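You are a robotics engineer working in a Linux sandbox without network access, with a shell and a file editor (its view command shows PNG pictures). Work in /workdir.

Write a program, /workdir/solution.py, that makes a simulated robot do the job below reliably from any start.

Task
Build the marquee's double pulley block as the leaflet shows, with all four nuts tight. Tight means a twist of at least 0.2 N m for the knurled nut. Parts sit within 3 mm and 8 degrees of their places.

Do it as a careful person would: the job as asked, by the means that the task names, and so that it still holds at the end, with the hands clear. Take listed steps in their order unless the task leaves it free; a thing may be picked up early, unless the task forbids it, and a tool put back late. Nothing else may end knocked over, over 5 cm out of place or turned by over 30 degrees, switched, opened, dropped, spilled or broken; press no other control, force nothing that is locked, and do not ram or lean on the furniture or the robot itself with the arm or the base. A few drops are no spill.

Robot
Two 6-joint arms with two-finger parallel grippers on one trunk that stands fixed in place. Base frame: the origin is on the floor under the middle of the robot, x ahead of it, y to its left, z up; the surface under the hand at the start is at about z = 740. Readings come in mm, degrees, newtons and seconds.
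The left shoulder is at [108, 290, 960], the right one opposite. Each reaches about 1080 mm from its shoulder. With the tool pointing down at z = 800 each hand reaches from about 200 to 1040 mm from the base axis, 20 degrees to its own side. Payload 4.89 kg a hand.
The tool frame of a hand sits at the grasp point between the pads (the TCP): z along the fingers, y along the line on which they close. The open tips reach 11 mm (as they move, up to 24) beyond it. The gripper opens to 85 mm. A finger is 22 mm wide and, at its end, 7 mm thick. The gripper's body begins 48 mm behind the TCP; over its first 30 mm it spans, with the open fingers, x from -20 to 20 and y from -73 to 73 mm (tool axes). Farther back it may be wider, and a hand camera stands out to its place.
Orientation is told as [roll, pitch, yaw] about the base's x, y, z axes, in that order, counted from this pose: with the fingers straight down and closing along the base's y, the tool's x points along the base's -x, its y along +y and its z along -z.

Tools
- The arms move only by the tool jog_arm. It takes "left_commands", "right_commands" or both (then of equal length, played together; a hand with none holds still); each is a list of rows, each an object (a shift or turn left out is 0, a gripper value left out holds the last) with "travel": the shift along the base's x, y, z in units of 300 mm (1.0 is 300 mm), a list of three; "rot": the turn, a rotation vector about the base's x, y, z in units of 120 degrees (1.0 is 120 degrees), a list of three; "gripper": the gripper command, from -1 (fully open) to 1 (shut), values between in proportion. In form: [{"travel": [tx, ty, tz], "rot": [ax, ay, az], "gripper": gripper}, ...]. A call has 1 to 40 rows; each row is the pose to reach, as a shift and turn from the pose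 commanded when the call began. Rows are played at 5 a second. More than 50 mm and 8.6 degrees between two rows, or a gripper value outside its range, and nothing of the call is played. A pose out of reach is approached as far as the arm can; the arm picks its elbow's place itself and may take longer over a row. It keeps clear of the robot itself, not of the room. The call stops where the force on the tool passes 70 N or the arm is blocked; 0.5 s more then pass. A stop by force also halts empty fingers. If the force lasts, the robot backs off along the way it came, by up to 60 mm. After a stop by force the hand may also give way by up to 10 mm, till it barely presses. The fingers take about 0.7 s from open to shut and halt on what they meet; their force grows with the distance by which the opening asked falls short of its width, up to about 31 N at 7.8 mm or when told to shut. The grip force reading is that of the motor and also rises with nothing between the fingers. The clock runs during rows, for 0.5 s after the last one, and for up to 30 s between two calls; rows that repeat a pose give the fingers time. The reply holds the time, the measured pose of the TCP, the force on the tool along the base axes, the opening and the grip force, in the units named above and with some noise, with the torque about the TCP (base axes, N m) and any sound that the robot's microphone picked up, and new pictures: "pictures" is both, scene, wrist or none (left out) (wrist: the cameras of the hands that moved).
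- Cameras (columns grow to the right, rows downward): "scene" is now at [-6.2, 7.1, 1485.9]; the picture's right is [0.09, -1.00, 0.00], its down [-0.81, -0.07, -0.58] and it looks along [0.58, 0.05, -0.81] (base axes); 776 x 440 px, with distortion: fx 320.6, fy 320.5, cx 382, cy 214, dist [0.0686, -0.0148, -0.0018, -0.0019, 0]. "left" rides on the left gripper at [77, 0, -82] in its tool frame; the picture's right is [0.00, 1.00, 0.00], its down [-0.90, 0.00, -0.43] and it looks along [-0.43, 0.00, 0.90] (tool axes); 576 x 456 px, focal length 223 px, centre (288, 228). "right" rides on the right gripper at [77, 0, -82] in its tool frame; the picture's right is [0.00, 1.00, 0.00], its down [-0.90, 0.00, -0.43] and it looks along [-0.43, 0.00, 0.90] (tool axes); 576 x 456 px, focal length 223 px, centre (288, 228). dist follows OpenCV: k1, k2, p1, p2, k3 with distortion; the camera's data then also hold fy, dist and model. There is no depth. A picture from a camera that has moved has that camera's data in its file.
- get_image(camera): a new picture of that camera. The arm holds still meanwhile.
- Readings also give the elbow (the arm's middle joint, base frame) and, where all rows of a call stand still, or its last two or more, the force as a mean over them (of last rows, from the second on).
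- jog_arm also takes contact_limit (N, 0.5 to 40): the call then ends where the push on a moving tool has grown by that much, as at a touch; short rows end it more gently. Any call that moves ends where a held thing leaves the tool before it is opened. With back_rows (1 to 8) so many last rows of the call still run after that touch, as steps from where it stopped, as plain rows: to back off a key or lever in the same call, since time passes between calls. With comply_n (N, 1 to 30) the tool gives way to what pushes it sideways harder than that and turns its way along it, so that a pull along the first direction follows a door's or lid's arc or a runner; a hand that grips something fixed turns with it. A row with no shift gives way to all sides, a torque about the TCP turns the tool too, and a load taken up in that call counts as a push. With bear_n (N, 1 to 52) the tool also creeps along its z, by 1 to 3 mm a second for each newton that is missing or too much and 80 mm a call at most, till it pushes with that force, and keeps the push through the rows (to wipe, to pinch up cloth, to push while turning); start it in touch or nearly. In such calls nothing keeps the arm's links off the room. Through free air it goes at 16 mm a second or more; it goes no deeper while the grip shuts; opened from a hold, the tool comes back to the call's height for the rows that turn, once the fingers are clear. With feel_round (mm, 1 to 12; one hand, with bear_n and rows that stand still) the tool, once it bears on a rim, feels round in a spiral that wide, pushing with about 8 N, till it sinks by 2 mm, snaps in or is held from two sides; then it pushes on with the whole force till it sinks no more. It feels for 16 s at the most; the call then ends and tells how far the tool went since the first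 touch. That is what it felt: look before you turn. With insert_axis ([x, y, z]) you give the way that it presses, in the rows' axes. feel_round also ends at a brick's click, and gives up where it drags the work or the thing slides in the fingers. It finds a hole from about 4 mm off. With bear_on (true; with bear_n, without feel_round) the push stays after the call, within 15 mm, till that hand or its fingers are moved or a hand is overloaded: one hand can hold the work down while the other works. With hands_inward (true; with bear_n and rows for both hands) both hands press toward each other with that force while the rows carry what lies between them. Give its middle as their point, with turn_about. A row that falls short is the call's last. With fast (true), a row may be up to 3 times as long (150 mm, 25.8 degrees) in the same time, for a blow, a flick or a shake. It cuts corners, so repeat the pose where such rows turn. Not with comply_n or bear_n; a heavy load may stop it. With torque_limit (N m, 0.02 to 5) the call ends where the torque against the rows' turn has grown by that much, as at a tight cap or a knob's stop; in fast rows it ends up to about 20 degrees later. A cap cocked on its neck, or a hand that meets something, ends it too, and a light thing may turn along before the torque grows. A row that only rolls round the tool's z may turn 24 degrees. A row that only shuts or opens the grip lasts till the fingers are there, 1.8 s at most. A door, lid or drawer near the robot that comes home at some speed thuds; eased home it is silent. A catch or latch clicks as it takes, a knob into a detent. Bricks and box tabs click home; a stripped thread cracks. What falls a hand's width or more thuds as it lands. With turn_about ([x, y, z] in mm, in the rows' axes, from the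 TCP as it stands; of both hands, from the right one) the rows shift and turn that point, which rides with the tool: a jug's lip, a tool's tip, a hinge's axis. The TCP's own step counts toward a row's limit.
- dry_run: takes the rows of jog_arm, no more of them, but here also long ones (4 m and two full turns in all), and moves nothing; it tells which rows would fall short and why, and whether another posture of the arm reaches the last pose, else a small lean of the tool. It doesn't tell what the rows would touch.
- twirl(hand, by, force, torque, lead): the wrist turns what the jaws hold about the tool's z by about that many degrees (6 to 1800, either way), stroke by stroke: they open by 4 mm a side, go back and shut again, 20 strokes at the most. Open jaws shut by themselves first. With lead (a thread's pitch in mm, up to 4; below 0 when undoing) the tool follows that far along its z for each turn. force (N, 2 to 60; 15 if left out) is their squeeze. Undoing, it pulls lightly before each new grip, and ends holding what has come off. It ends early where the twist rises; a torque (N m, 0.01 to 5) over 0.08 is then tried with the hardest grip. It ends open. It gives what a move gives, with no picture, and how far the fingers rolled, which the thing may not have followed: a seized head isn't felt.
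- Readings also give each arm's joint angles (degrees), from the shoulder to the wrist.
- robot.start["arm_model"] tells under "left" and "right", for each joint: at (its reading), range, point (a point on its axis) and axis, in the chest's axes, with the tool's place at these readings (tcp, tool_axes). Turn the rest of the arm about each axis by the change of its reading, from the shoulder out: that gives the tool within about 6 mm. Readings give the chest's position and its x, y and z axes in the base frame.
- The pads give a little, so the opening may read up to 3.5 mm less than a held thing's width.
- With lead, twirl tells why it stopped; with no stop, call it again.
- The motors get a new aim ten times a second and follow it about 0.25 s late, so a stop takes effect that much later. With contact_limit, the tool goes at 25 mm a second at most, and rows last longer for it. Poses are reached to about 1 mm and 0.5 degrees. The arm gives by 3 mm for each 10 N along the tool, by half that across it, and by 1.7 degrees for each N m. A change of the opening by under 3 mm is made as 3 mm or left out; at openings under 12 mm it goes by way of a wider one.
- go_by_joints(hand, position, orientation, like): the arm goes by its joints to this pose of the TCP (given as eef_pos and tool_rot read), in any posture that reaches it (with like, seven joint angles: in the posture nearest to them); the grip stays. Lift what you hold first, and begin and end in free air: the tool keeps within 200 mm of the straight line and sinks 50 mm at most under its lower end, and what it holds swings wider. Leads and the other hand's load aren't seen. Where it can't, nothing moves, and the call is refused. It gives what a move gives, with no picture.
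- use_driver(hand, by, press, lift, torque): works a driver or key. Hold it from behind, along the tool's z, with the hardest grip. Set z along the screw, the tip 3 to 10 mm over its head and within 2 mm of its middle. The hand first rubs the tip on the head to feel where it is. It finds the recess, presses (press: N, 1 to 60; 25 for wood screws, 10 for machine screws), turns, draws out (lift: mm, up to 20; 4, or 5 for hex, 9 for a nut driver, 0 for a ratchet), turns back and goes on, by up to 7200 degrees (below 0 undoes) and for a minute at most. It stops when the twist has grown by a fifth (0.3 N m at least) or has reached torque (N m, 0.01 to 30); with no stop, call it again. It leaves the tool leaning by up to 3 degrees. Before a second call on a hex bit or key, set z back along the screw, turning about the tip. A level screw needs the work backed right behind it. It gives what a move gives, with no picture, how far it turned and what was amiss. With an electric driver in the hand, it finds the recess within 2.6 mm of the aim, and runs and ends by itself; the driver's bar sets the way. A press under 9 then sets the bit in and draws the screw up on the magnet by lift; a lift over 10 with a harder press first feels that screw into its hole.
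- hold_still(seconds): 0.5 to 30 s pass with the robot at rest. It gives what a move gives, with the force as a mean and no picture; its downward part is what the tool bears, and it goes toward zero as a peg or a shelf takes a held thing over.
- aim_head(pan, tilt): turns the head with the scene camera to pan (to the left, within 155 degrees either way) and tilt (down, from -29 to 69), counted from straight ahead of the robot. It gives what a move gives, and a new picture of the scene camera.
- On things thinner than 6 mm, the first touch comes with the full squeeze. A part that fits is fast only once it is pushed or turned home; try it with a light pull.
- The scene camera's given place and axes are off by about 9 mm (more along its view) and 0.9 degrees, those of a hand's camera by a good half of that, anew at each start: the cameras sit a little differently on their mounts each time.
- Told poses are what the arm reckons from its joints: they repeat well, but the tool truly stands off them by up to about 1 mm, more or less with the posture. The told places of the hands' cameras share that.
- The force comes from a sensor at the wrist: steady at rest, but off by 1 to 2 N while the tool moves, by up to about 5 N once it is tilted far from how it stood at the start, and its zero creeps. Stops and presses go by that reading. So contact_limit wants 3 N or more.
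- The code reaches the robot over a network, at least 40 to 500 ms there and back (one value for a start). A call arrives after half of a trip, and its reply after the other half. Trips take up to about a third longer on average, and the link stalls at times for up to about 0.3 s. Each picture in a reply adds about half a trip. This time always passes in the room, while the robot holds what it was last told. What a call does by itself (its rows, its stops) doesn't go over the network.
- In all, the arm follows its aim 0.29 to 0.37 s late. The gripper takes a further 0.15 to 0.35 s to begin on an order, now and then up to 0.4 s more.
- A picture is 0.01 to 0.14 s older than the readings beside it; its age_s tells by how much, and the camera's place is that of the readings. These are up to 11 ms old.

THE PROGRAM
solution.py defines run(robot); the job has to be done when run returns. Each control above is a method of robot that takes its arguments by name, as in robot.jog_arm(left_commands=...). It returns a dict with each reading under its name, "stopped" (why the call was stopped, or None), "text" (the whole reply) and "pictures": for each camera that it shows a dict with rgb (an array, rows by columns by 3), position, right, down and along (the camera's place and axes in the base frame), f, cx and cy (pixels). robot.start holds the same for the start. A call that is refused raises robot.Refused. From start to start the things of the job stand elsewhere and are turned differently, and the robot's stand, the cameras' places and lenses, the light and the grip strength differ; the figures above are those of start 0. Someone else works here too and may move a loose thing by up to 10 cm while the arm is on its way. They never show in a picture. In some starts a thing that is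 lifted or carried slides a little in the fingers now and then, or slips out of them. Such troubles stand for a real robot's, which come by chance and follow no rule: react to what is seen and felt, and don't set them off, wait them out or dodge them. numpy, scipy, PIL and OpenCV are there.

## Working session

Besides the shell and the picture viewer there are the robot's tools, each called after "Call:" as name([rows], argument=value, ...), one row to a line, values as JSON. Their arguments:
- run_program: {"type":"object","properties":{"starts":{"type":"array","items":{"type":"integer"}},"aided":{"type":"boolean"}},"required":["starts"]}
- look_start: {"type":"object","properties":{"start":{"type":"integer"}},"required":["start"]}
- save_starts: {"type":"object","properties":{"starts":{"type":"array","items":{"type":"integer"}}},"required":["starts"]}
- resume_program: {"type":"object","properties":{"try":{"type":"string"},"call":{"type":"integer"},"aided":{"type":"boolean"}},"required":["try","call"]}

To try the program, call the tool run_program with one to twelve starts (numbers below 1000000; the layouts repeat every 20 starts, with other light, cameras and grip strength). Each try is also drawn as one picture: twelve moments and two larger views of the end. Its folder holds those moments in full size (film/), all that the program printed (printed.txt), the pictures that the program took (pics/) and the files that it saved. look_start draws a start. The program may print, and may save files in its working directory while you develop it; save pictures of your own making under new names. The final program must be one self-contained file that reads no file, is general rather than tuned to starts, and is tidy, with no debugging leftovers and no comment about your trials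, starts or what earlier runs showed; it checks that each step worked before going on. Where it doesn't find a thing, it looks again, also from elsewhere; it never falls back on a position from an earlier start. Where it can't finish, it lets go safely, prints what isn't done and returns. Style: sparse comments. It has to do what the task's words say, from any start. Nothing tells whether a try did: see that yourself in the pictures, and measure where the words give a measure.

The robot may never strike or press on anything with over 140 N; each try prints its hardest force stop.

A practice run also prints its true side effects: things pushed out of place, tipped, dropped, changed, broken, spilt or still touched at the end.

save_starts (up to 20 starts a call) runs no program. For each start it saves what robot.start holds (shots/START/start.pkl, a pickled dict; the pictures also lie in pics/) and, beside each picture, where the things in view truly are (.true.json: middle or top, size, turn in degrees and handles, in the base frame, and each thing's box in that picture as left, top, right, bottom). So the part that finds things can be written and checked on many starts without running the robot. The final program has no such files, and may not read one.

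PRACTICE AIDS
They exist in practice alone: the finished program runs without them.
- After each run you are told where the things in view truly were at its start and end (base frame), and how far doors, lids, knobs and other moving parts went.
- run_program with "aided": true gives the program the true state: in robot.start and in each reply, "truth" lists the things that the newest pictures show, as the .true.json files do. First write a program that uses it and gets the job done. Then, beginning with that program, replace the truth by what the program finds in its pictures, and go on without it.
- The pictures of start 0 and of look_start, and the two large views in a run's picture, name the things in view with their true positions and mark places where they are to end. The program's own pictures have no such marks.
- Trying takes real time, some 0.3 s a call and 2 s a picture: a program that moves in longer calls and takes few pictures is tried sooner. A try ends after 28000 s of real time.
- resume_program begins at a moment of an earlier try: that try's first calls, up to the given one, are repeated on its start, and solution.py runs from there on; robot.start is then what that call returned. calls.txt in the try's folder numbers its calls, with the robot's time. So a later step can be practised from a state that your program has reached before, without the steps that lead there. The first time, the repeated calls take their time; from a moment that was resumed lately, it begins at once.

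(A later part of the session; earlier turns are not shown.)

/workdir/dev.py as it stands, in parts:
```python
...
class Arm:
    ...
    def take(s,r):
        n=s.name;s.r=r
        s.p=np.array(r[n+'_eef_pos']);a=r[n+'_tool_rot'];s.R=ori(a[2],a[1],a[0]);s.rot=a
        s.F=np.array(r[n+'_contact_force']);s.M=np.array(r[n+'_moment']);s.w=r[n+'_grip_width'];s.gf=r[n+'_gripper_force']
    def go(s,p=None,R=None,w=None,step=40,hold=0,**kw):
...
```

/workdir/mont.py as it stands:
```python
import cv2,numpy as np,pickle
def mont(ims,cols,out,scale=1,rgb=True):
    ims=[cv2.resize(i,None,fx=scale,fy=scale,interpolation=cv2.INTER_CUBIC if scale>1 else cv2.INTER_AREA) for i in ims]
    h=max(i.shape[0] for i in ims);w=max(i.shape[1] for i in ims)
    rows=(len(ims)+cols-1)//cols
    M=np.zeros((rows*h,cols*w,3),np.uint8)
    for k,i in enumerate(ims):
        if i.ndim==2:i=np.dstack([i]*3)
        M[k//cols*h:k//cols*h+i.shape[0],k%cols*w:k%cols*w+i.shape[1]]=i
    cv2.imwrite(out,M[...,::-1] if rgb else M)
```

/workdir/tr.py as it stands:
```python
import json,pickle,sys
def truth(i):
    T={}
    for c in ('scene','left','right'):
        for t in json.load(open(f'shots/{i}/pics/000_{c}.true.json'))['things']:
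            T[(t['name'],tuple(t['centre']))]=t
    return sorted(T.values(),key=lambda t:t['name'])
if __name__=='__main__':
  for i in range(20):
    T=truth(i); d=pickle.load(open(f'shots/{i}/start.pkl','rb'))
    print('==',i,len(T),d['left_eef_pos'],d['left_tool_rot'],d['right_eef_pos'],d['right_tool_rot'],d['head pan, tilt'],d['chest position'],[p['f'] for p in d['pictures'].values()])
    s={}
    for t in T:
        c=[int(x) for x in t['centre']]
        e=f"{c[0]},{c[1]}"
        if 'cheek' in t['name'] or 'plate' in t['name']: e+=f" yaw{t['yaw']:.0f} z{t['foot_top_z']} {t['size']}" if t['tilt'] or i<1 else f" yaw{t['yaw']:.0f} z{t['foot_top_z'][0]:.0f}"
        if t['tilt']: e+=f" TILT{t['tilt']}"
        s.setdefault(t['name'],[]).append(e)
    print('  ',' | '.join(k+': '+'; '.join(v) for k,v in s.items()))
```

```bash
cd /workdir; cat > geo.py <<'E'
# offline: measure geometry + hand-eye by generic least squares
import pickle,numpy as np,cv2,sys
from scipy.spatial.transform import Rotation as Rot
from scipy.ndimage import map_coordinates
from tr import truth
from mont import mont
np.set_printoptions(suppress=True,precision=2,linewidth=200)
G=dict(b1=-54,b3=57,b4=109,r1=19,r2=31,r4=16,c1=-54,c4=109,hole=4.5,ex=-94,er=21,eh=12,ehx=-94,eh1=4.7,eh2=8.5,ct=12,bt=77,br=4,btr=3.2,et=20,
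 lo=28,li=8.4,lh=15.5,so=20,si=8.4,sh=15.5,po=10,pi=4.5,ph=16.5,vo=8,vi=4.5,vh=36,no=12.5,ni=4,nh=15)
RK={'large sheave':'l','small sheave':'s','spacer':'p','axle sleeve':'v','knurled nut':'n'}
def circle(x,r,z,n):
    a=np.arange(n)*2*np.pi/n
    return np.c_[x+r*np.cos(a),r*np.sin(a),z+0*a],np.c_[-np.sin(a),np.cos(a),0*a]
def hull(cs,z):
    P=[];T=[]
    for (xa,ra),(xb,rb) in zip(cs,cs[1:]):
        c=(ra-rb)/(xb-xa);s=np.sqrt(1-c*c)
        for sg in(1,-1):
            t=np.linspace(.05,.95,20)
            P.append(np.c_[xa+ra*c+t*(xb+rb*c-xa-ra*c),sg*s*(ra+t*(rb-ra)),z+0*t]);T.append(np.tile([s,-sg*c,0],(20,1)))
    for (x,r),a0 in((cs[0],np.pi),(cs[-1],0)):
        a=a0+np.linspace(-1.3,1.3,14);P.append(np.c_[x+r*np.cos(a),r*np.sin(a),z+0*a]);T.append(np.c_[-np.sin(a),np.cos(a),0*a])
    return np.vstack(P),np.vstack(T)
def model(name,g,eye):
    if name in RK:
        k=RK[name];L=[circle(0,g[k+'o'],g[k+'h'],32),circle(0,g[k+'i'],g[k+'h'],16)]
    else:
        B=[g['b1'],0,g['b3'],g['b4']]
        if name=='eye plate':
            L=[hull([(g['ex'],g['er']),(0,g['r2']),(g['c4'],g['r4'])],g['et']),circle(g['ehx'],g['eh'],g['et'],24)]+[circle(b,g[h],g['et'],16) for b,h in zip(B,('eh1','eh2','eh2','eh1'))]
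        else:
            L=[hull([(g['c1'],g['r1']),(0,g['r2']),(g['c4'],g['r4'])],g['ct'])]
            for b in B:
                if name=='drilled cheek':L.append(circle(b,g['hole'],g['ct'],16))
                else:
                    d=eye[:2]-[b,0];D=np.linalg.norm(d);a=np.arctan2(d[1],d[0]);h=np.arccos(min(1,g['br']/D))
                    for s in(1,-1):
                        z=np.linspace(20,74,16);L.append((np.c_[b+g['br']*np.cos(a+s*h)+0*z,g['br']*np.sin(a+s*h)+0*z,z],np.tile([0,0,1.],(16,1))))
                    aa=a+np.pi+np.linspace(-1,1,8);L.append((np.c_[b+g['btr']*np.cos(aa),g['btr']*np.sin(aa),g['bt']+0*aa],np.c_[-np.sin(aa),np.cos(aa),0*aa]))
    return np.vstack([l[0] for l in L]),np.vstack([l[1] for l in L])
def T6(v):
    M=np.eye(4);M[:3,:3]=Rot.from_rotvec(v[3:],degrees=True).as_matrix();M[:3,3]=v[:3];return M
OPP=np.array([[.3,.5,.2],[1,-1,0],[.5,.5,-1]],np.float32)
class V:
    def __init__(s,f):
        d=pickle.load(open(f,'rb'));(n,c),=d['r']['pictures'].items();s.d=d;s.c=c
        s.T=np.eye(4);s.T[:3,:3]=Rot.from_matrix(np.array([c['right'],c['down'],c['along']]).T).as_matrix();s.T[:3,3]=c['position']
        s.im=cv2.GaussianBlur(c['rgb'].astype(np.float32)@OPP.T,(0,0),.7)
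def proj(C,P):
    Q=(P-C[:3,3])@C[:3,:3];return Q[:,:2]/np.maximum(Q[:,2:],1)*222.9+[287.5,227.5]
def measure(v,u,n,L):
    t=np.arange(-L-1,L+1.01,.5);X=(u[:,None]+t[None,:,None]*n[:,None]).astype(np.float32)
    I=cv2.remap(v.im,X[...,0],X[...,1],cv2.INTER_CUBIC)
    g=np.linalg.norm(I[:,2:]-I[:,:-2],axis=2);t=t[2:-2];m=g[:,1:-1]
    sc=m*((m>=g[:,:-2])&(m>g[:,2:]))*np.exp(-.5*(t/L*1.3)**2);k=sc.argmax(1);i=np.arange(len(u))
    a,b,c=g[i,k],g[i,k+1],g[i,k+2]
    return t[k]+.25*(a-c)/np.minimum(a-2*b+c,-1e-6),np.where(sc[i,k]>0,b,0)
def solve(st,hand,free_g,pervew,verbose=False):
    tags='s0 s1 s2 s3 c0 c1 c2 c3 c4 c5'.split()
    Vs=[V(f'runs/004_start{st}/x_{hand}_{t}.pkl') for t in tags]
    O=[]
    for t in truth(st):
        if t['tilt']:continue
        M=T6([*t['centre'][:2],740,0,0,t['yaw']])
        if t['name'] not in RK:M=M@T6([-5 if 'eye' in t['name'] else -26,0,0,0,0,0])
        O.append((t['name'],M))
    keys=list(G);no,nv=len(O),len(Vs)
    x=np.zeros(6+6*no+6*nv+len(keys))
    sig=np.r_[[5]*3,[1]*3,np.tile([2,2,.5,.05,.05,1],no),np.tile([pervew]*3+[pervew/10]*3,nv),[1e-4]*len(keys)]
    def uv(x,i,j,tan=False):
        C=Vs[j].T@T6(x[:6]);e=x[6+6*no+6*j:][:6];C[:3,3]+=e[:3];C[:3,:3]=T6(e)[:3,:3]@C[:3,:3]
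        M=O[i][1]@T6(x[6+6*i:12+6*i]);g={k:G[k]+d for k,d in zip(keys,x[-len(keys):])}
        P,T=model(O[i][0],g,np.linalg.solve(M,C[:,3])[:3]);P=P@M[:3,:3].T+M[:3,3]
        u=proj(C,P)
        if not tan:return u
        d=proj(C,P+.1*T@M[:3,:3].T)-u;d/=np.linalg.norm(d,axis=1)[:,None]+1e-9
        return u,np.c_[-d[:,1],d[:,0]],np.linalg.norm(M[:3,3]-C[:3,3])
    for it,L in enumerate((12,9,6,4,3,2,2,1.5,1.5)):
        if it==4 and free_g:sig[-len(keys):]=1;sig[-len(keys)+keys.index('ct')]=1e-3;sig[-len(keys)+keys.index('et')]=1e-3
        H=np.diag(1/sig**2);b=-x/sig**2;rs=[];dr=[v.c['rgb'].copy() for v in Vs]
        for j,v in enumerate(Vs):
            for i in range(no):
                if it<2 and O[i][0] in('spacer','axle sleeve'):continue
                u,n,D=uv(x,i,j,True)
                ok=(u[:,0]>8)&(u[:,0]<568)&(u[:,1]>8)&((u[:,1]<265)|((u[:,1]<390)&(abs(u[:,0]-288)<65)))
                if ok.sum()<10 or D>380:continue
                off,m=measure(v,u,n,L);w=ok*np.clip((m-3)/10,0,1)/(1+(off/(L/4))**2)/(L/3)**2
                idx=list(range(6))+list(range(6+6*i,12+6*i))+list(range(6+6*no+6*j,12+6*no+6*j))
                if it>=4 and free_g: idx+=[len(x)-len(keys)+k for k,kk in enumerate(keys) if (k>=20 and kk[0]==RK.get(O[i][0])) or (k<20 and O[i][0] not in RK)]
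                J=[]
                for k in idx:
                    y=x.copy();y[k]+=.01;J.append(((uv(y,i,j)-u)*n).sum(1)/.01)
                J=np.array(J);H[np.ix_(idx,idx)]+=(J*w)@J.T;b[idx]+=J@(w*off);rs+=list(off[w>0])
        x+=np.linalg.solve(H,b)
    print(st,hand,'mount',x[:6],'mad',np.median(np.abs(rs)).round(3),len(rs),'z',x[8:6+6*no:6])
    if verbose:
      for j,v in enumerate(Vs):
        R=v.T[:3,:3]@Rot.from_euler('xyz',[-25.48,0,90],degrees=True).as_matrix().T
        print('  ',tags[j],x[6+6*no+6*j:][:6],'tcp-cam',-(v.T[:3,3]-v.d['p']-R@[76.8,0,-81.5]),v.d['p'])
    return x[-len(keys):],np.sqrt(np.diag(np.linalg.inv(H)))[-len(keys):]
if __name__=='__main__':
    R=[solve(st,h,True,.3,st==17) for st in(0,1,4,6,15,17) for h in('left','right')]
    X=np.array([r[0] for r in R]);S=np.array([r[1] for r in R]);W=np.maximum(1/S**2-1,1e-9)
    mu=(X*W).sum(0)/W.sum(0);sd=np.sqrt(((X-mu)**2*W).sum(0)/W.sum(0))
    print(' '.join(f'{k}={G[k]+m:.2f}±{s:.2f}' for k,m,s in zip(G,mu,sd)))
E
time python3 geo.py
```

```text
0 left mount [-3.01 -2.73 -2.29  0.19 -0.24  0.84] mad 0.251 3924 z [ 0.08 -0.04 -0.67  0.36 -0.08 -0.17  0.    0.   -0.03  0.   -0.1   0.02 -0.35  0.05  0.17  0.16]
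0 right mount [ 3.42  0.53  3.13  0.45 -0.1   0.13] mad 0.197 2405 z [ 0.    0.01  0.    0.23 -0.6  -0.13 -0.01  0.05 -0.03  0.    0.    0.    0.    0.    0.   -0.04]
1 left mount [-3.34 -0.39 -9.91 -0.02  0.02  0.28] mad 0.177 4092 z [ 0.14 -0.01 -0.59  0.24  0.    0.   -0.14  0.    0.08 -0.15 -0.22  0.08 -0.27  0.    0.33  0.  ]
1 right mount [-1.58 -0.02 -2.01  0.15 -0.19 -0.79] mad 0.146 2739 z [ 0.    0.05 -0.51  0.5  -0.3  -0.43 -0.12  0.52  0.   -0.01  0.02  0.    0.   -0.03  0.03  0.09]
4 left mount [ 3.71 -2.6  -0.1  -0.24  0.22  0.13] mad 0.147 4498 z [-0.01  0.13 -0.47  0.2  -0.07  0.04  0.   -0.08  0.02 -0.05  0.04  0.27  0.26  0.15 -0.59]
4 right mount [ 2.15  4.52 -7.46 -0.23  0.33 -0.15] mad 0.18 2456 z [ 0.    0.   -0.45 -0.12  0.37 -0.32  0.02  0.    0.01  0.    0.    0.01 -0.01  0.17 -0.17]
6 left mount [ 4.43  0.16  6.2   0.19 -0.08  0.25] mad 0.157 3508 z [ 0.41 -0.43  0.29 -0.37 -0.21  0.   -0.32 -0.06  0.1  -0.18  0.19  0.17 -1.22  0.38  0.73]
6 right mount [ 6.14 -3.31 -1.24  0.3   0.02  0.45] mad 0.145 2727 z [ 0.    0.02 -0.31  0.1  -0.04  0.13 -0.14  0.    0.02  0.    0.    0.03  0.1   0.   -0.01]
15 left mount [ 2.12  2.03 -3.74 -0.12  0.19 -0.36] mad 0.129 4312 z [-0.15  0.21 -0.35  0.   -0.07  0.   -0.03  0.02 -0.05  0.05 -0.11  0.12 -0.19  0.07  0.  ]
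15 right mount [-2.92 -6.73 -5.8  -0.1   0.01  0.15] mad 0.146 1786 z [ 0.    0.    0.   -0.27 -0.24  0.27  0.    0.    0.    0.   -0.04 -0.07  0.   -0.02  0.08]
17 left mount [ 2.11 -3.42  2.02 -0.17 -0.27 -0.5 ] mad 0.154 3442 z [-0.02  0.02 -0.34  0.29  0.   -0.02  0.    0.12 -0.1  -0.06  0.06 -0.14  0.24 -0.02  0.  ]
   s0 [ 0.   -0.    0.02 -0.    0.   -0.  ] tcp-cam [ 0.12 -0.1   0.22] [600.  379.6 929.9]
   s1 [ 0.19 -0.01 -0.05 -0.01 -0.01  0.01] tcp-cam [ 0.29  0.13 -0.51] [599.9 120.1 929.6]
   s2 [-0.04  0.1   0.18  0.01 -0.    0.01] tcp-cam [-0.38  0.04  0.22] [379.8 120.6 930.2]
   s3 [ 0.04 -0.12  0.12 -0.01 -0.01 -0.  ] tcp-cam [0.32 0.01 0.12] [380.1 380.1 930.1]
   c0 [-0.01 -0.16 -0.27 -0.01  0.   -0.01] tcp-cam [-0.12 -0.48 -0.1 ] [701.3  46.5 869.9]
   c1 [ 0.02 -0.09 -0.09  0.   -0.01 -0.01] tcp-cam [ 0.1  -0.51  0.15] [701.1  46.4 870.1]
   c2 [-0.09 -0.05 -0.08  0.    0.    0.  ] tcp-cam [-0.04 -0.37  0.15] [701.1  46.4 870.1]
   c3 [-0.11  0.03 -0.1   0.    0.    0.01] tcp-cam [ 0.04 -0.56  0.07] [701.2  46.7 870.3]
   c4 [-0.09  0.15  0.2  -0.02  0.01  0.01] tcp-cam [-0.11  0.11  0.47] [700.8  47.4 870.6]
   c5 [ 0.15  0.09  0.06  0.03  0.   -0.01] tcp-cam [ 0.52 -0.11  0.24] [661.4  47.  870.6]
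17 right mount [-3.16  6.13  4.33  0.57 -0.41 -0.26] mad 0.146 2025 z [-0.02  0.    0.3   0.   -1.01  0.15 -0.02  0.    0.    0.   -0.39  0.    0.   -0.22  0.39]
   s0 [-0.07  0.08  0.27  0.02  0.01 -0.02] tcp-cam [0.32 1.11 0.22] [ 599.9 -379.9  929.5]
   s1 [ 0.1   0.32  0.34  0.02 -0.01  0.02] tcp-cam [0.29 0.81 0.18] [ 599.7 -120.2  930. ]
   s2 [ 0.19 -0.36  0.05 -0.02 -0.01 -0.01] tcp-cam [-0.11  0.91 -0.02] [ 379.6 -120.2  929.4]
   s3 [-0.3  -0.12 -0.2  -0.01  0.02  0.  ] tcp-cam [-0.27  0.76  0.33] [ 379.5 -380.4  930.2]
   c0 [-0.11  0.11 -0.08 -0.    0.   -0.01] tcp-cam [ 0.02  1.18 -0.06] [ 730.9 -226.3  839.8]
   c1 [-0.15 -0.01 -0.07 -0.    0.    0.  ] tcp-cam [ 0.01  1.08 -0.15] [ 730.9 -226.4  839.9]
   c2 [-0.13 -0.03  0.01  0.01  0.   -0.01] tcp-cam [0.01 1.18 0.21] [ 731.  -226.4  840.1]
   c3 [-0.12  0.48 -0.26  0.02  0.   -0.01] tcp-cam [0.3  1.41 0.16] [ 731.5 -226.   840.7]
   c4 [ 0.09 -0.2   0.23 -0.01 -0.01  0.01] tcp-cam [0.28 0.88 0.19] [ 731.1 -226.7  839.6]
   c5 [ 0.26  0.02 -0.01 -0.02 -0.    0.01] tcp-cam [0.23 1.06 0.12] [ 690.7 -226.3  839.9]
b1=-55.00±0.08 b3=57.02±0.11 b4=109.04±0.21 r1=17.86±0.21 r2=30.82±0.13 r4=15.92±0.22 c1=-54.95±0.21 c4=108.95±0.16 hole=4.16±0.06 ex=-94.76±0.27 er=20.03±0.21 eh=10.89±0.29 ehx=-95.00±0.17 eh1=4.44±0.15 eh2=8.39±0.15 ct=12.00±0.00 bt=77.43±1.12 br=3.84±0.05 btr=3.18±0.16 et=20.00±0.00 lo=28.10±0.08 li=8.11±0.11 lh=15.41±0.16 so=19.97±0.06 si=8.15±0.13 sh=15.34±0.23 po=9.87±0.07 pi=4.23±0.16 ph=16.72±0.19 vo=7.78±0.08 vi=4.18±0.15 vh=36.22±0.22 no=13.19±0.14 ni=4.13±0.23 nh=14.49±0.94
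real	0m26.487s
user	0m27.454s
sys	0m0.303s
```

```bash
mkdir -p /workdir/src; cd /workdir; cat > src/a_shapes.py <<'E'
"""Builds the double pulley block of the leaflet. Units: mm, degrees, N, N m."""
import cv2
import numpy as np
from scipy import ndimage
from scipy.spatial.transform import Rotation

TABLE_Z = 740.0
BOLTS = (-55.0, 0.0, 57.0, 109.0)
BOLT_R, BOLT_TOP = 3.9, 77.0
DOWN = np.diag([-1.0, 1.0, -1.0, 1.0])
CAMERA_AT = np.array([77.0, 0.0, -82.0])
OPPONENT = np.array([[0.3, 0.5, 0.2], [1, -1, 0], [0.5, 0.5, -1]], np.float32)


# ---------------------------------------------------------------- geometry

def frame(at=(0, 0, 0), yaw=0.0, pitch=0.0, roll=0.0):
    pose = np.eye(4)
    pose[:3, :3] = Rotation.from_euler("xyz", [roll, pitch, yaw], degrees=True).as_matrix()
    pose[:3, 3] = at
    return pose


def nudge(step):
    pose = frame(step[:3])
    pose[:3, :3] = Rotation.from_rotvec(step[3:], degrees=True).as_matrix()
    return pose


def as_step(pose):
    return np.r_[pose[:3, 3], Rotation.from_matrix(pose[:3, :3]).as_rotvec(degrees=True)]


def inverse(pose):
    return np.linalg.inv(pose)


def carry(pose, points):
    return np.asarray(points, float) @ pose[:3, :3].T + pose[:3, 3]


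def raised(pose, dz):
    return frame((0, 0, dz)) @ pose


def yaw_of(pose):
    return np.degrees(np.arctan2(-pose[0, 1], pose[1, 1]))


def tilt_of(pose):
    return np.degrees(np.arccos(min(1.0, abs(pose[2, 2]))))


def apart(a, b):
    return np.linalg.norm(a[:2, 3] - b[:2, 3])


def wrap(angle):
    return (angle + 180.0) % 360.0 - 180.0


def arc(x, r, z, angles):
    """Edge samples, as rows of a point and its tangent."""
    c, s = np.cos(angles), np.sin(angles)
    return np.c_[x + r * c, r * s, z + 0 * c, -s, c, 0 * c]


def circle(x, r, z, n):
    return arc(x, r, z, np.arange(n) * 2 * np.pi / n)


def segment(a, b, n):
    a, b = np.array(a, float), np.array(b, float)
    points = a + np.linspace(0.04, 0.96, n)[:, None] * (b - a)
    return np.c_[points, np.tile((b - a) / np.linalg.norm(b - a), (n, 1))]


class Kind:
    """A flat part: the hull of some discs (x, radius) on its x axis, with holes."""

    def __init__(self, name, discs, holes, height):
        self.name, self.discs, self.holes, self.height = name, np.array(discs, float), holes, height
        self.round = len(discs) == 1
        self.radius = self.discs[:, 1].max()
        self.span = (abs(self.discs[:, 0]) + self.discs[:, 1]).max()
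        outline = [circle(0, self.radius, height, 36)] if self.round else self._outline()
        self.rims = np.vstack(outline + [circle(x, r, height, 24 if self.round else 14) for x, r in holes])

    def _outline(self):
        ends = np.linspace(-1.3, 1.3, 14)
        parts = [arc(*self.discs[0], self.height, np.pi + ends), arc(*self.discs[-1], self.height, ends)]
        for (xa, ra), (xb, rb) in zip(self.discs, self.discs[1:]):
            c = (ra - rb) / (xb - xa)
            for s in np.sqrt(1 - c * c) * np.array([1, -1]):
                parts.append(segment((xa + ra * c, ra * s, self.height), (xb + rb * c, rb * s, self.height), 20))
        return parts

    def half_width(self, x):
        return np.interp(x, *self.discs.T)

    def outside(self, points):
        """Distance of points in the part's frame from its outline, below 0 within."""
        x = np.clip(points[..., 0], self.discs[0, 0], self.discs[-1, 0])
        return np.hypot(points[..., 0] - x, points[..., 1]) - self.half_width(x)

    def face(self):
        """Points well within the top face."""
        if self.round:
            return circle(0, (self.radius + self.holes[0][1]) / 2, self.height, 24)[:, :3]
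        x = np.linspace(self.discs[0, 0] + 12, self.discs[-1, 0], 24)
        return np.c_[x, (self.half_width(x) - 6) * (-1) ** np.arange(24), self.height + 0 * x]


CHEEK_OUTLINE = [(-55, 18), (0, 31), (109, 16)]
BASE = Kind("bolted cheek", CHEEK_OUTLINE, [], 12.0)
CHEEK = Kind("drilled cheek", CHEEK_OUTLINE, [(x, 4.2) for x in BOLTS], 12.0)
PLATE = Kind("eye plate", [(-95, 20), (0, 31), (109, 16)], [(-95, 11), *zip(BOLTS, (4.4, 8.4, 8.4, 4.4))], 4.0)
SLEEVE = Kind("axle sleeve", [(0, 7.8)], [(0, 4.2)], 36.2)
LARGE = Kind("large sheave", [(0, 28)], [(0, 8.15)], 15.5)
SMALL = Kind("small sheave", [(0, 20)], [(0, 8.15)], 15.5)
SPACER = Kind("spacer", [(0, 9.9)], [(0, 4.2)], 16.7)
NUT = Kind("knurled nut", [(0, 13.1)], [(0, 4.1)], 15.0)
RINGS = (SLEEVE, LARGE, SMALL, SPACER, NUT)


class Thing:
    def __init__(self, kind, pose, score=0.0):
        self.kind, self.pose, self.score = kind, pose, score

    def edges(self, eye):
        """Edge samples in the base frame, as they show from the point eye."""
        rows = [self.kind.rims]
        if self.kind is BASE:
            eye = carry(inverse(self.pose), eye)
            for x in BOLTS:
                toward = np.arctan2(eye[1], eye[0] - x)
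                spread = np.arccos(min(1.0, BOLT_R / np.hypot(eye[1], eye[0] - x)))
                for px, py in arc(x, BOLT_R, 0, toward + np.array([spread, -spread]))[:, :2]:
                    rows += [segment((px, py, 18), (px, py, 62), 8), segment((px, py, 63), (px, py, 75), 6)]
                rows.append(arc(x, 3.2, BOLT_TOP, toward + np.pi + np.linspace(-1, 1, 6)))
        rows = np.vstack(rows)
        return carry(self.pose, rows[:, :3]), rows[:, 3:] @ self.pose[:3, :3].T

    def distance(self, points):
        """Rough distance of base frame points from the solid, below 0 within."""
        p = carry(inverse(self.pose), points)
        z = p[..., 2]
        d = np.maximum(self.kind.outside(p), np.maximum(-z, z - self.kind.height))
        if self.kind is BASE:
            for x in BOLTS:
                d = np.minimum(d, np.maximum(np.hypot(p[..., 0] - x, p[..., 1]) - BOLT_R, z - BOLT_TOP))
        return d


def tip_reach(width):
    """How far the finger tips stand beyond the TCP at this opening."""
    return np.sqrt(57.15 ** 2 - (width / 2 - 5.5) ** 2) - 32.6


E
cat > src/b_view.py <<'E'
# ---------------------------------------------------------------- pictures

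class View:
    """A picture of a hand camera. Its pose follows the arm's present camera mount."""

    def __init__(self, arm, picture):
        self.arm, self.tool, self.width = arm, arm.pose.copy(), arm.width
        self.told = frame(carry(self.tool, CAMERA_AT))
        axes = np.array([picture["right"], picture["down"], picture["along"]]).T
        self.told[:3, :3] = Rotation.from_matrix(axes).as_matrix()
        self.f = picture["f"]
        self.centre = np.array([picture["cx"], picture["cy"]]) - 0.5
        self.rgb = cv2.GaussianBlur(np.asarray(picture["rgb"], np.float32), (0, 0), 0.7)
        self.colour = self.rgb @ OPPONENT.T
        self.clear = self._beside_hand()
        r, g, b = self.rgb[self.clear > 0].T
        green = (g > 1.08 * r) & (g > 1.08 * b)
        self.table = np.percentile(np.c_[r, g, b][green], 60, axis=0) if green.sum() > 500 else np.array([85, 120, 85.])

    @property
    def pose(self):
        return self.told @ self.arm.mount

    def project(self, points):
        p = carry(inverse(self.pose), points)
        return p[..., :2] / np.maximum(p[..., 2:], 1.0) * self.f + self.centre

    def _beside_hand(self):
        clear = np.zeros(self.rgb.shape[:2], np.uint8)
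        clear[1:-1, 1:-1] = 1
        y, tip = self.width / 2, tip_reach(self.width)
        pad = [(11, y, tip), (11, y + 8, tip), (11, y, tip - 40), (11, y + 16, tip - 20), (11, y + 16, tip - 40)]
        link = [(14, y + 2, tip - 38), (14, y + 28, tip - 38), (20, 6, -55), (20, 73, -55), (20, y + 2, tip - 46)]
        body = [(20, 0, -48), (20, 73, -48), (40, 0, -80), (40, 73, -80)]
        for corners in (pad, link, body):
            for side in (1, -1):
                points = np.vstack([np.array(corners) * (sx, side, 1) for sx in (1, -1)])
                outline = cv2.convexHull(self.project(carry(self.tool, points)).round().astype(np.int32))
                cv2.fillConvexPoly(clear, outline, 0)
        return cv2.erode(clear, np.ones((5, 5), np.uint8))

    @staticmethod
    def read(image, pixels, how=cv2.INTER_LINEAR):
        grid = np.clip(pixels, -9, 9999).astype(np.float32)
        if grid.ndim == 2:
            return cv2.remap(image, grid[None], None, how)[0]
        return cv2.remap(image, grid, None, how)

    def shows(self, points):
        return self.read(self.clear, self.project(points), cv2.INTER_NEAREST) > 0

    def tint(self, points):
        """Brightness, redness and blueness at these points, as logarithms over the table's."""
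        r, g, b = np.moveaxis(np.log((self.read(self.rgb, self.project(points)) + 4) / (self.table + 4)), -1, 0)
        return np.stack([g, r - g, b - g], -1)

    def edge_field(self, grid):
        """Edge directions over a grid of points, as doubled angles of a length up to 1."""
        plan = self.read(self.colour, self.project(grid))
        gx = cv2.Sobel(plan, -1, 0, 1, scale=0.125)
        gy = cv2.Sobel(plan, -1, 1, 0, scale=0.125)
        floor = 1.0 + 0.025 * cv2.blur(plan[..., 0], (5, 5))
        field = ((gx + 1j * gy) ** 2).sum(-1) / ((gx * gx + gy * gy).sum(-1) + floor ** 2)
        return field * ndimage.minimum_filter(self.shows(grid), 3)


def level_grid(centre, half, z, cell):
    steps = np.arange(-int(half / cell), int(half / cell) + 1) * cell
    x, y = np.meshgrid(centre[0] + steps, centre[1] + steps, indexing="ij")
    return np.stack([x, y, z + 0 * x], -1)


def match(view, kind, centre, reach, foot, yaws=None, most=6):
    """The best matches of a level part's edges within reach of a point, its foot at that height."""
    cell = 0.8 if kind.radius < 15 else 1.2 if kind.round else 2.5
    border = int(kind.span / cell) + 2
    grid = level_grid(centre, reach + border * cell, foot + kind.height, cell)
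    field = view.edge_field(grid)
    parts = [np.ascontiguousarray(part, np.float32) for part in (field.real, field.imag)]
    if yaws is None:
        yaws = [0.0] if kind.round else np.arange(0.0, 360.0, 3.0)
    scores = []
    for yaw in yaws:
        spots = (carry(frame(yaw=yaw), kind.rims[:, :3])[:, :2] / cell + border).round().astype(int)
        way = -((kind.rims[:, 3] + 1j * kind.rims[:, 4]) * np.exp(1j * np.radians(yaw))) ** 2
        template = np.zeros((2 * border + 1,) * 2, complex)
        np.add.at(template, tuple(spots.T), way / len(way))
        score = sum(cv2.filter2D(p, -1, t.astype(np.float32)) for p, t in zip(parts, (template.real, template.imag)))
        scores.append(score[border:-border, border:-border])
    best, turn = np.max(scores, 0), np.argmax(scores, 0)
    peaks = np.argwhere((best == ndimage.maximum_filter(best, int(2 * kind.radius / cell))) & (best > 0.2))
    peaks = sorted(map(tuple, peaks), key=lambda p: -best[p])[:most]
    return [Thing(kind, frame((*grid[i + border, j + border, :2], foot), yaws[turn[i, j]]), best[i, j])
            for i, j in peaks]


class Trace:
    """The edges of a thing as measured in one view, sought within some pixels of where they should be."""

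    def __init__(self, view, thing, within, others=()):
        self.view, self.thing, self.within = view, thing, within
        eye = view.pose[:3, 3]
        points, tangents = thing.edges(eye)
        shown = view.shows(points)
        blockers = list(others) + [thing] * (thing.kind is BASE)
        if blockers:
            ways = (eye - points) / np.linalg.norm(eye - points, axis=1, keepdims=True)
            rays = points[:, None] + ways[:, None] * np.arange(2.0, 120.0, 2.0)[:, None]
            for other in blockers:
                shown &= other.distance(rays).min(1) > -0.3
        self.share = shown.mean()
        if not shown.any():
            shown[0] = True
        points, tangents = points[shown], tangents[shown]
        pixels = view.project(points)
        along = view.project(points + 0.1 * tangents) - pixels
        along /= np.linalg.norm(along, axis=1, keepdims=True) + 1e-9
        self.normals = np.c_[-along[:, 1], along[:, 0]]
        steps = np.arange(-within - 1, within + 1.01, 0.5)
        line = pixels[:, None] + steps[:, None] * self.normals[:, None]
        profile = sum(view.read(view.colour, line + k * along[:, None], cv2.INTER_CUBIC) for k in (-0.7, 0, 0.7)) / 3
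        slope = np.linalg.norm(profile[:, 2:] - profile[:, :-2], axis=2)
        steps, middle = steps[2:-2], slope[:, 1:-1]
        peaks = middle * ((middle >= slope[:, :-2]) & (middle > slope[:, 2:]))
        i, k = np.arange(len(points)), (np.sqrt(peaks) * np.exp(-0.6 * (steps / within) ** 2)).argmax(1)
        a, b, c = slope[i, k], slope[i, k + 1], slope[i, k + 2]
        offset = steps[k] + np.clip(0.25 * (a - c) / np.minimum(a - 2 * b + c, -1e-6), -0.5, 0.5)
        floor = 1.0 + 0.02 * abs(profile[..., 0]).mean(1)
        self.weights = np.clip(peaks[i, k] / floor / 2 - 0.5, 0, 1) * (self.share > 0)
        self.found = pixels + offset[:, None] * self.normals
        self.points = carry(inverse(thing.pose), points)

    def misses(self):
        return ((self.found - self.view.project(carry(self.thing.pose, self.points))) * self.normals).sum(1)

    def quality(self):
        return np.mean((abs(self.misses()) < 0.9) & (self.weights > 0.1))

    def slopes(self):
        """How the edges shift in the picture with a nudge of the thing, and with one of the camera."""
        to_camera = inverse(self.view.pose) @ self.thing.pose
        p = carry(to_camera, self.points)
        depth = np.maximum(p[:, 2:], 1.0)
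        g = np.c_[self.normals, -(self.normals * p[:, :2] / depth).sum(1)] * self.view.f / depth
        h = g @ to_camera[:3, :3]
        return np.c_[h, np.radians(np.cross(self.points, h))], -np.c_[g, np.radians(np.cross(p, g))]

    def trust(self, misses):
        return self.weights / (1 + (4 * misses / self.within) ** 2) / (0.4 * self.within) ** 2


LYING = (30, 30, 0.5, 0.05, 0.05, 20)
STANDING = (30, 30, 0.05, 0.01, 0.01, 0.01)
LOOSE = (30, 30, 20, 15, 15, 20)


def refine(thing, views, freedom, others=(), ranges=(4, 3, 2, 1.5, 1.5)):
    """A copy of the thing fitted to the edges; freedom is the spread allowed along and about its axes."""
    fitted = Thing(thing.kind, thing.pose.copy())
    stiffness = 1 / np.square(np.array(freedom, float))
    for within in ranges:
        traces = [Trace(view, fitted, within, others) for view in views]
        for _ in range(2):
            lhs, rhs = np.diag(stiffness), -stiffness * as_step(inverse(thing.pose) @ fitted.pose)
            for trace in traces:
                misses, slopes = trace.misses(), trace.slopes()[0]
                weighted = slopes.T * trace.trust(misses)
                lhs, rhs = lhs + weighted @ slopes, rhs + weighted @ misses
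            fitted.pose = fitted.pose @ nudge(np.linalg.solve(lhs, rhs))
    fitted.share = max(trace.share for trace in traces)
    fitted.score = np.average([t.quality() for t in traces], weights=[t.share + 1e-6 for t in traces])
    return fitted


E
cat > off.py <<'E'
import glob,pickle,sys
exec(''.join(open(f).read() for f in sorted(glob.glob('/workdir/src/*.py'))))
from tr import truth
from mont import mont
np.set_printoptions(suppress=True,precision=2,linewidth=200)
KINDS={k.name:k for k in RINGS+(BASE,CHEEK,PLATE)}
class FA:
    def __init__(s,name):s.name=name;s.mount=np.eye(4)
def mkview(arm,r):
    n=arm.name;a=r[n+'_tool_rot'];arm.pose=frame(r[n+'_eef_pos'],a[2],a[1],a[0])@DOWN;arm.width=r[n+'_grip_width']
    v=View(arm,r['pictures'][n]);v.raw=r['pictures'][n]['rgb'];return v
def oldview(arm,f):
    d=pickle.load(open(f,'rb'));arm.pose=frame(d['p']);arm.pose[:3,:3]=d['R'];arm.width=d['w']
    v=View(arm,d['r']['pictures'][arm.name]);v.raw=d['r']['pictures'][arm.name]['rgb'];return v
def true_things(st):
    out=[]
    for t in truth(st%20):
        k=KINDS[t['name']];M=frame((*t['centre'][:2],756 if k is PLATE else 740),t['yaw'])
        if not k.round:M=M@frame((-5 if k is PLATE else -26,0,0))
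        out.append(Thing(k,M))
    return out
def draw(v,things,s=2,label=True):
    im=cv2.resize(v.raw,None,fx=s,fy=s,interpolation=cv2.INTER_CUBIC)
    for t in things:
        u=(v.project(t.edges(v.pose[:3,3])[0])+.5)*s-.5
        for p in u.round().astype(int):
            if 0<=p[0]<im.shape[1] and 0<=p[1]<im.shape[0]:im[p[1],p[0]]=(0,255,255)
        if label:cv2.putText(im,f'{t.kind.name[:6]} {t.score:.2f}',tuple(int(a) for a in np.clip(u[0],-999,9999)),0,.4,(255,255,0))
    return im
E
cat > t1.py <<'E'
from off import *
import time
V=[]
for st in range(20):
    r=pickle.load(open(f'shots/{st}/start.pkl','rb'))
    V+=[(st,mkview(FA(n),r)) for n in('left','right')]
for st in(0,1,4,6,15,17):
    for n in('left','right'):
        V+=[(st,oldview(FA(n),f)) for f in sorted(glob.glob(f'runs/004_start{st}/x_{n}*.pkl'))[2:]]
print(np.percentile([v.table for _,v in V],[0,10,50,90,100],axis=0),np.percentile([np.log(v.table/v.table[1]) for _,v in V],[0,10,50,90,100],axis=0))
D={}
for st,v in V:
    for t in true_things(st):
        if not v.shows(t.edges(v.pose[:3,3])[0]).all() or apart(t.pose,v.pose)>(v.pose[2,3]-740)*1.0:continue
        m=match(v,t.kind,t.pose[:2,3],14,t.pose[2,3],None if t.kind.round else yaw_of(t.pose)+np.array([-1.5,1.5]))
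        if not m:D.setdefault(t.kind.name,[]).append([0]*8);continue
        f=refine(m[0],[v],STANDING if t.kind.round else (30,30,8,.5,.5,20),ranges=(2,1.5,1.5) if t.kind.round else (4,3,2,1.5))
        D.setdefault(t.kind.name,[]).append([m[0].score,f.score,*np.median(v.tint(carry(f.pose,t.kind.face())),0),*v.tint(carry(f.pose,[[0,0,t.kind.height]]))[0]])
for k,d in D.items():print(k,len(d));print(np.percentile(d,[0,3,20,50,97,100],axis=0))
mont([np.where(v.clear[...,None]>0,v.raw,v.raw//2+np.array([100,0,0],np.uint8)) for v in [V[0][1],V[3][1],oldview(FA('right'),'runs/003_start0/x_w20.pkl'),oldview(FA('right'),'runs/003_start0/x_w40.pkl')]],2,'pics/a.png')
E
time python3 t1.py
```

```text
[[ 74.25  92.2   68.04]
 [ 94.29 121.38  86.27]
 [107.4  136.13  98.39]
 [124.92 153.64 114.11]
 [138.7  169.39 123.91]] [[-0.35  0.   -0.43]
 [-0.27  0.   -0.35]
 [-0.24  0.   -0.32]
 [-0.21  0.   -0.29]
 [-0.14  0.   -0.22]]
axle sleeve 73
[[ 0.66  0.95  0.04  0.18  0.14 -2.55  0.11 -0.63]
 [ 0.8   1.    0.06  0.18  0.16 -2.25  0.12 -0.19]
 [ 0.9   1.    0.18  0.22  0.21 -1.86  0.19  0.03]
 [ 0.95  1.    0.37  0.23  0.25 -1.55  0.26  0.13]
 [ 0.98  1.    0.62  0.26  0.32 -0.82  0.43  0.24]
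 [ 0.99  1.    0.66  0.27  0.33 -0.65  0.52  0.34]]
bolted cheek 60
[[ 0.69  0.59 -0.43  0.49 -0.23 -1.07  0.31 -0.55]
 [ 0.78  0.81 -0.29  0.51 -0.21 -0.87  0.57 -0.52]
 [ 0.84  0.87 -0.11  0.55 -0.18 -0.65  0.61 -0.39]
 [ 0.87  0.93 -0.03  0.57 -0.13 -0.55  0.63 -0.33]
 [ 0.95  0.99  0.09  0.61 -0.04 -0.37  0.69 -0.22]
 [ 0.96  1.    0.11  0.62 -0.02 -0.07  0.7   0.16]]
large sheave 82
[[ 0.88  0.33  0.29  0.14  0.16 -1.92  0.05 -0.1 ]
 [ 0.91  0.41  0.39  0.2   0.16 -1.31  0.09 -0.06]
 [ 0.95  0.87  0.46  0.22  0.22 -0.78  0.15  0.05]
 [ 0.97  0.97  0.56  0.24  0.27 -0.55  0.24  0.07]
 [ 0.98  1.    0.7   0.3   0.32 -0.35  0.31  0.12]
 [ 0.98  1.    0.84  0.31  0.33 -0.25  0.32  0.17]]
small sheave 88
[[ 0.94  0.57 -1.21  0.72  0.04 -2.76  0.03 -0.33]
 [ 0.95  0.69 -0.84  0.8   0.09 -2.62  0.06 -0.22]
 [ 0.97  0.91 -0.73  1.01  0.15 -2.29  0.1  -0.11]
 [ 0.97  0.98 -0.54  1.22  0.19 -1.33  0.56  0.02]
 [ 0.99  1.   -0.06  1.51  0.25 -0.56  1.74  0.13]
 [ 0.99  1.    0.03  1.63  0.27 -0.45  1.94  0.14]]
spacer 183
[[ 0.    0.   -1.46  0.    0.   -3.39 -0.08 -0.08]
 [ 0.7   0.76 -0.88  0.17  0.14 -3.1   0.02 -0.03]
 [ 0.79  0.95 -0.66  0.21  0.2  -2.72  0.11  0.08]
 [ 0.84  0.97 -0.5   0.23  0.23 -2.28  0.24  0.16]
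 [ 0.91  1.   -0.21  0.28  0.27 -0.79  0.38  0.32]
 [ 0.93  1.    0.    0.32  0.28  0.    0.52  0.46]]
eye plate 32
[[ 0.58  0.47 -0.15  0.2   0.11 -1.97  0.31 -0.25]
 [ 0.69  0.92 -0.11  0.22  0.14 -1.65  0.32 -0.23]
 [ 0.76  0.97  0.1   0.25  0.18 -1.37  0.35 -0.1 ]
 [ 0.83  0.99  0.28  0.27  0.2  -0.37  0.38  0.01]
 [ 0.9   1.    0.66  0.32  0.32  0.04  0.45  0.13]
 [ 0.92  1.    0.93  0.33  0.34  0.19  0.51  0.13]]
knurled nut 100
[[ 0.58  0.65 -1.07  0.19 -1.16 -2.76  0.06 -1.87]
 [ 0.78  0.82 -0.59  0.22 -0.82 -2.14  0.14 -1.65]
 [ 0.88  0.98 -0.24  0.33 -0.65 -1.75  0.36 -1.41]
 [ 0.93  1.    0.    0.48 -0.57 -1.48  0.54 -1.13]
 [ 0.97  1.    0.6   0.58  0.28 -0.67  0.81 -0.08]
 [ 0.97  1.    0.71  0.61  0.29 -0.43  0.94  0.06]]
drilled cheek 23
[[ 0.56  0.39 -0.52  0.47 -0.33 -2.82  0.14 -0.99]
 [ 0.57  0.47 -0.25  0.5  -0.27 -2.7   0.19 -0.96]
 [ 0.66  0.7   0.01  0.52 -0.21 -2.06  0.46 -0.82]
 [ 0.84  0.99  0.1   0.55 -0.17 -1.36  0.73 -0.37]
 [ 0.92  1.    0.19  0.62 -0.06 -0.03  1.05  0.05]
 [ 0.93  1.    0.21  0.67 -0.06 -0.02  1.09  0.09]]
real	0m7.470s
user	0m6.255s
sys	0m1.280s
```

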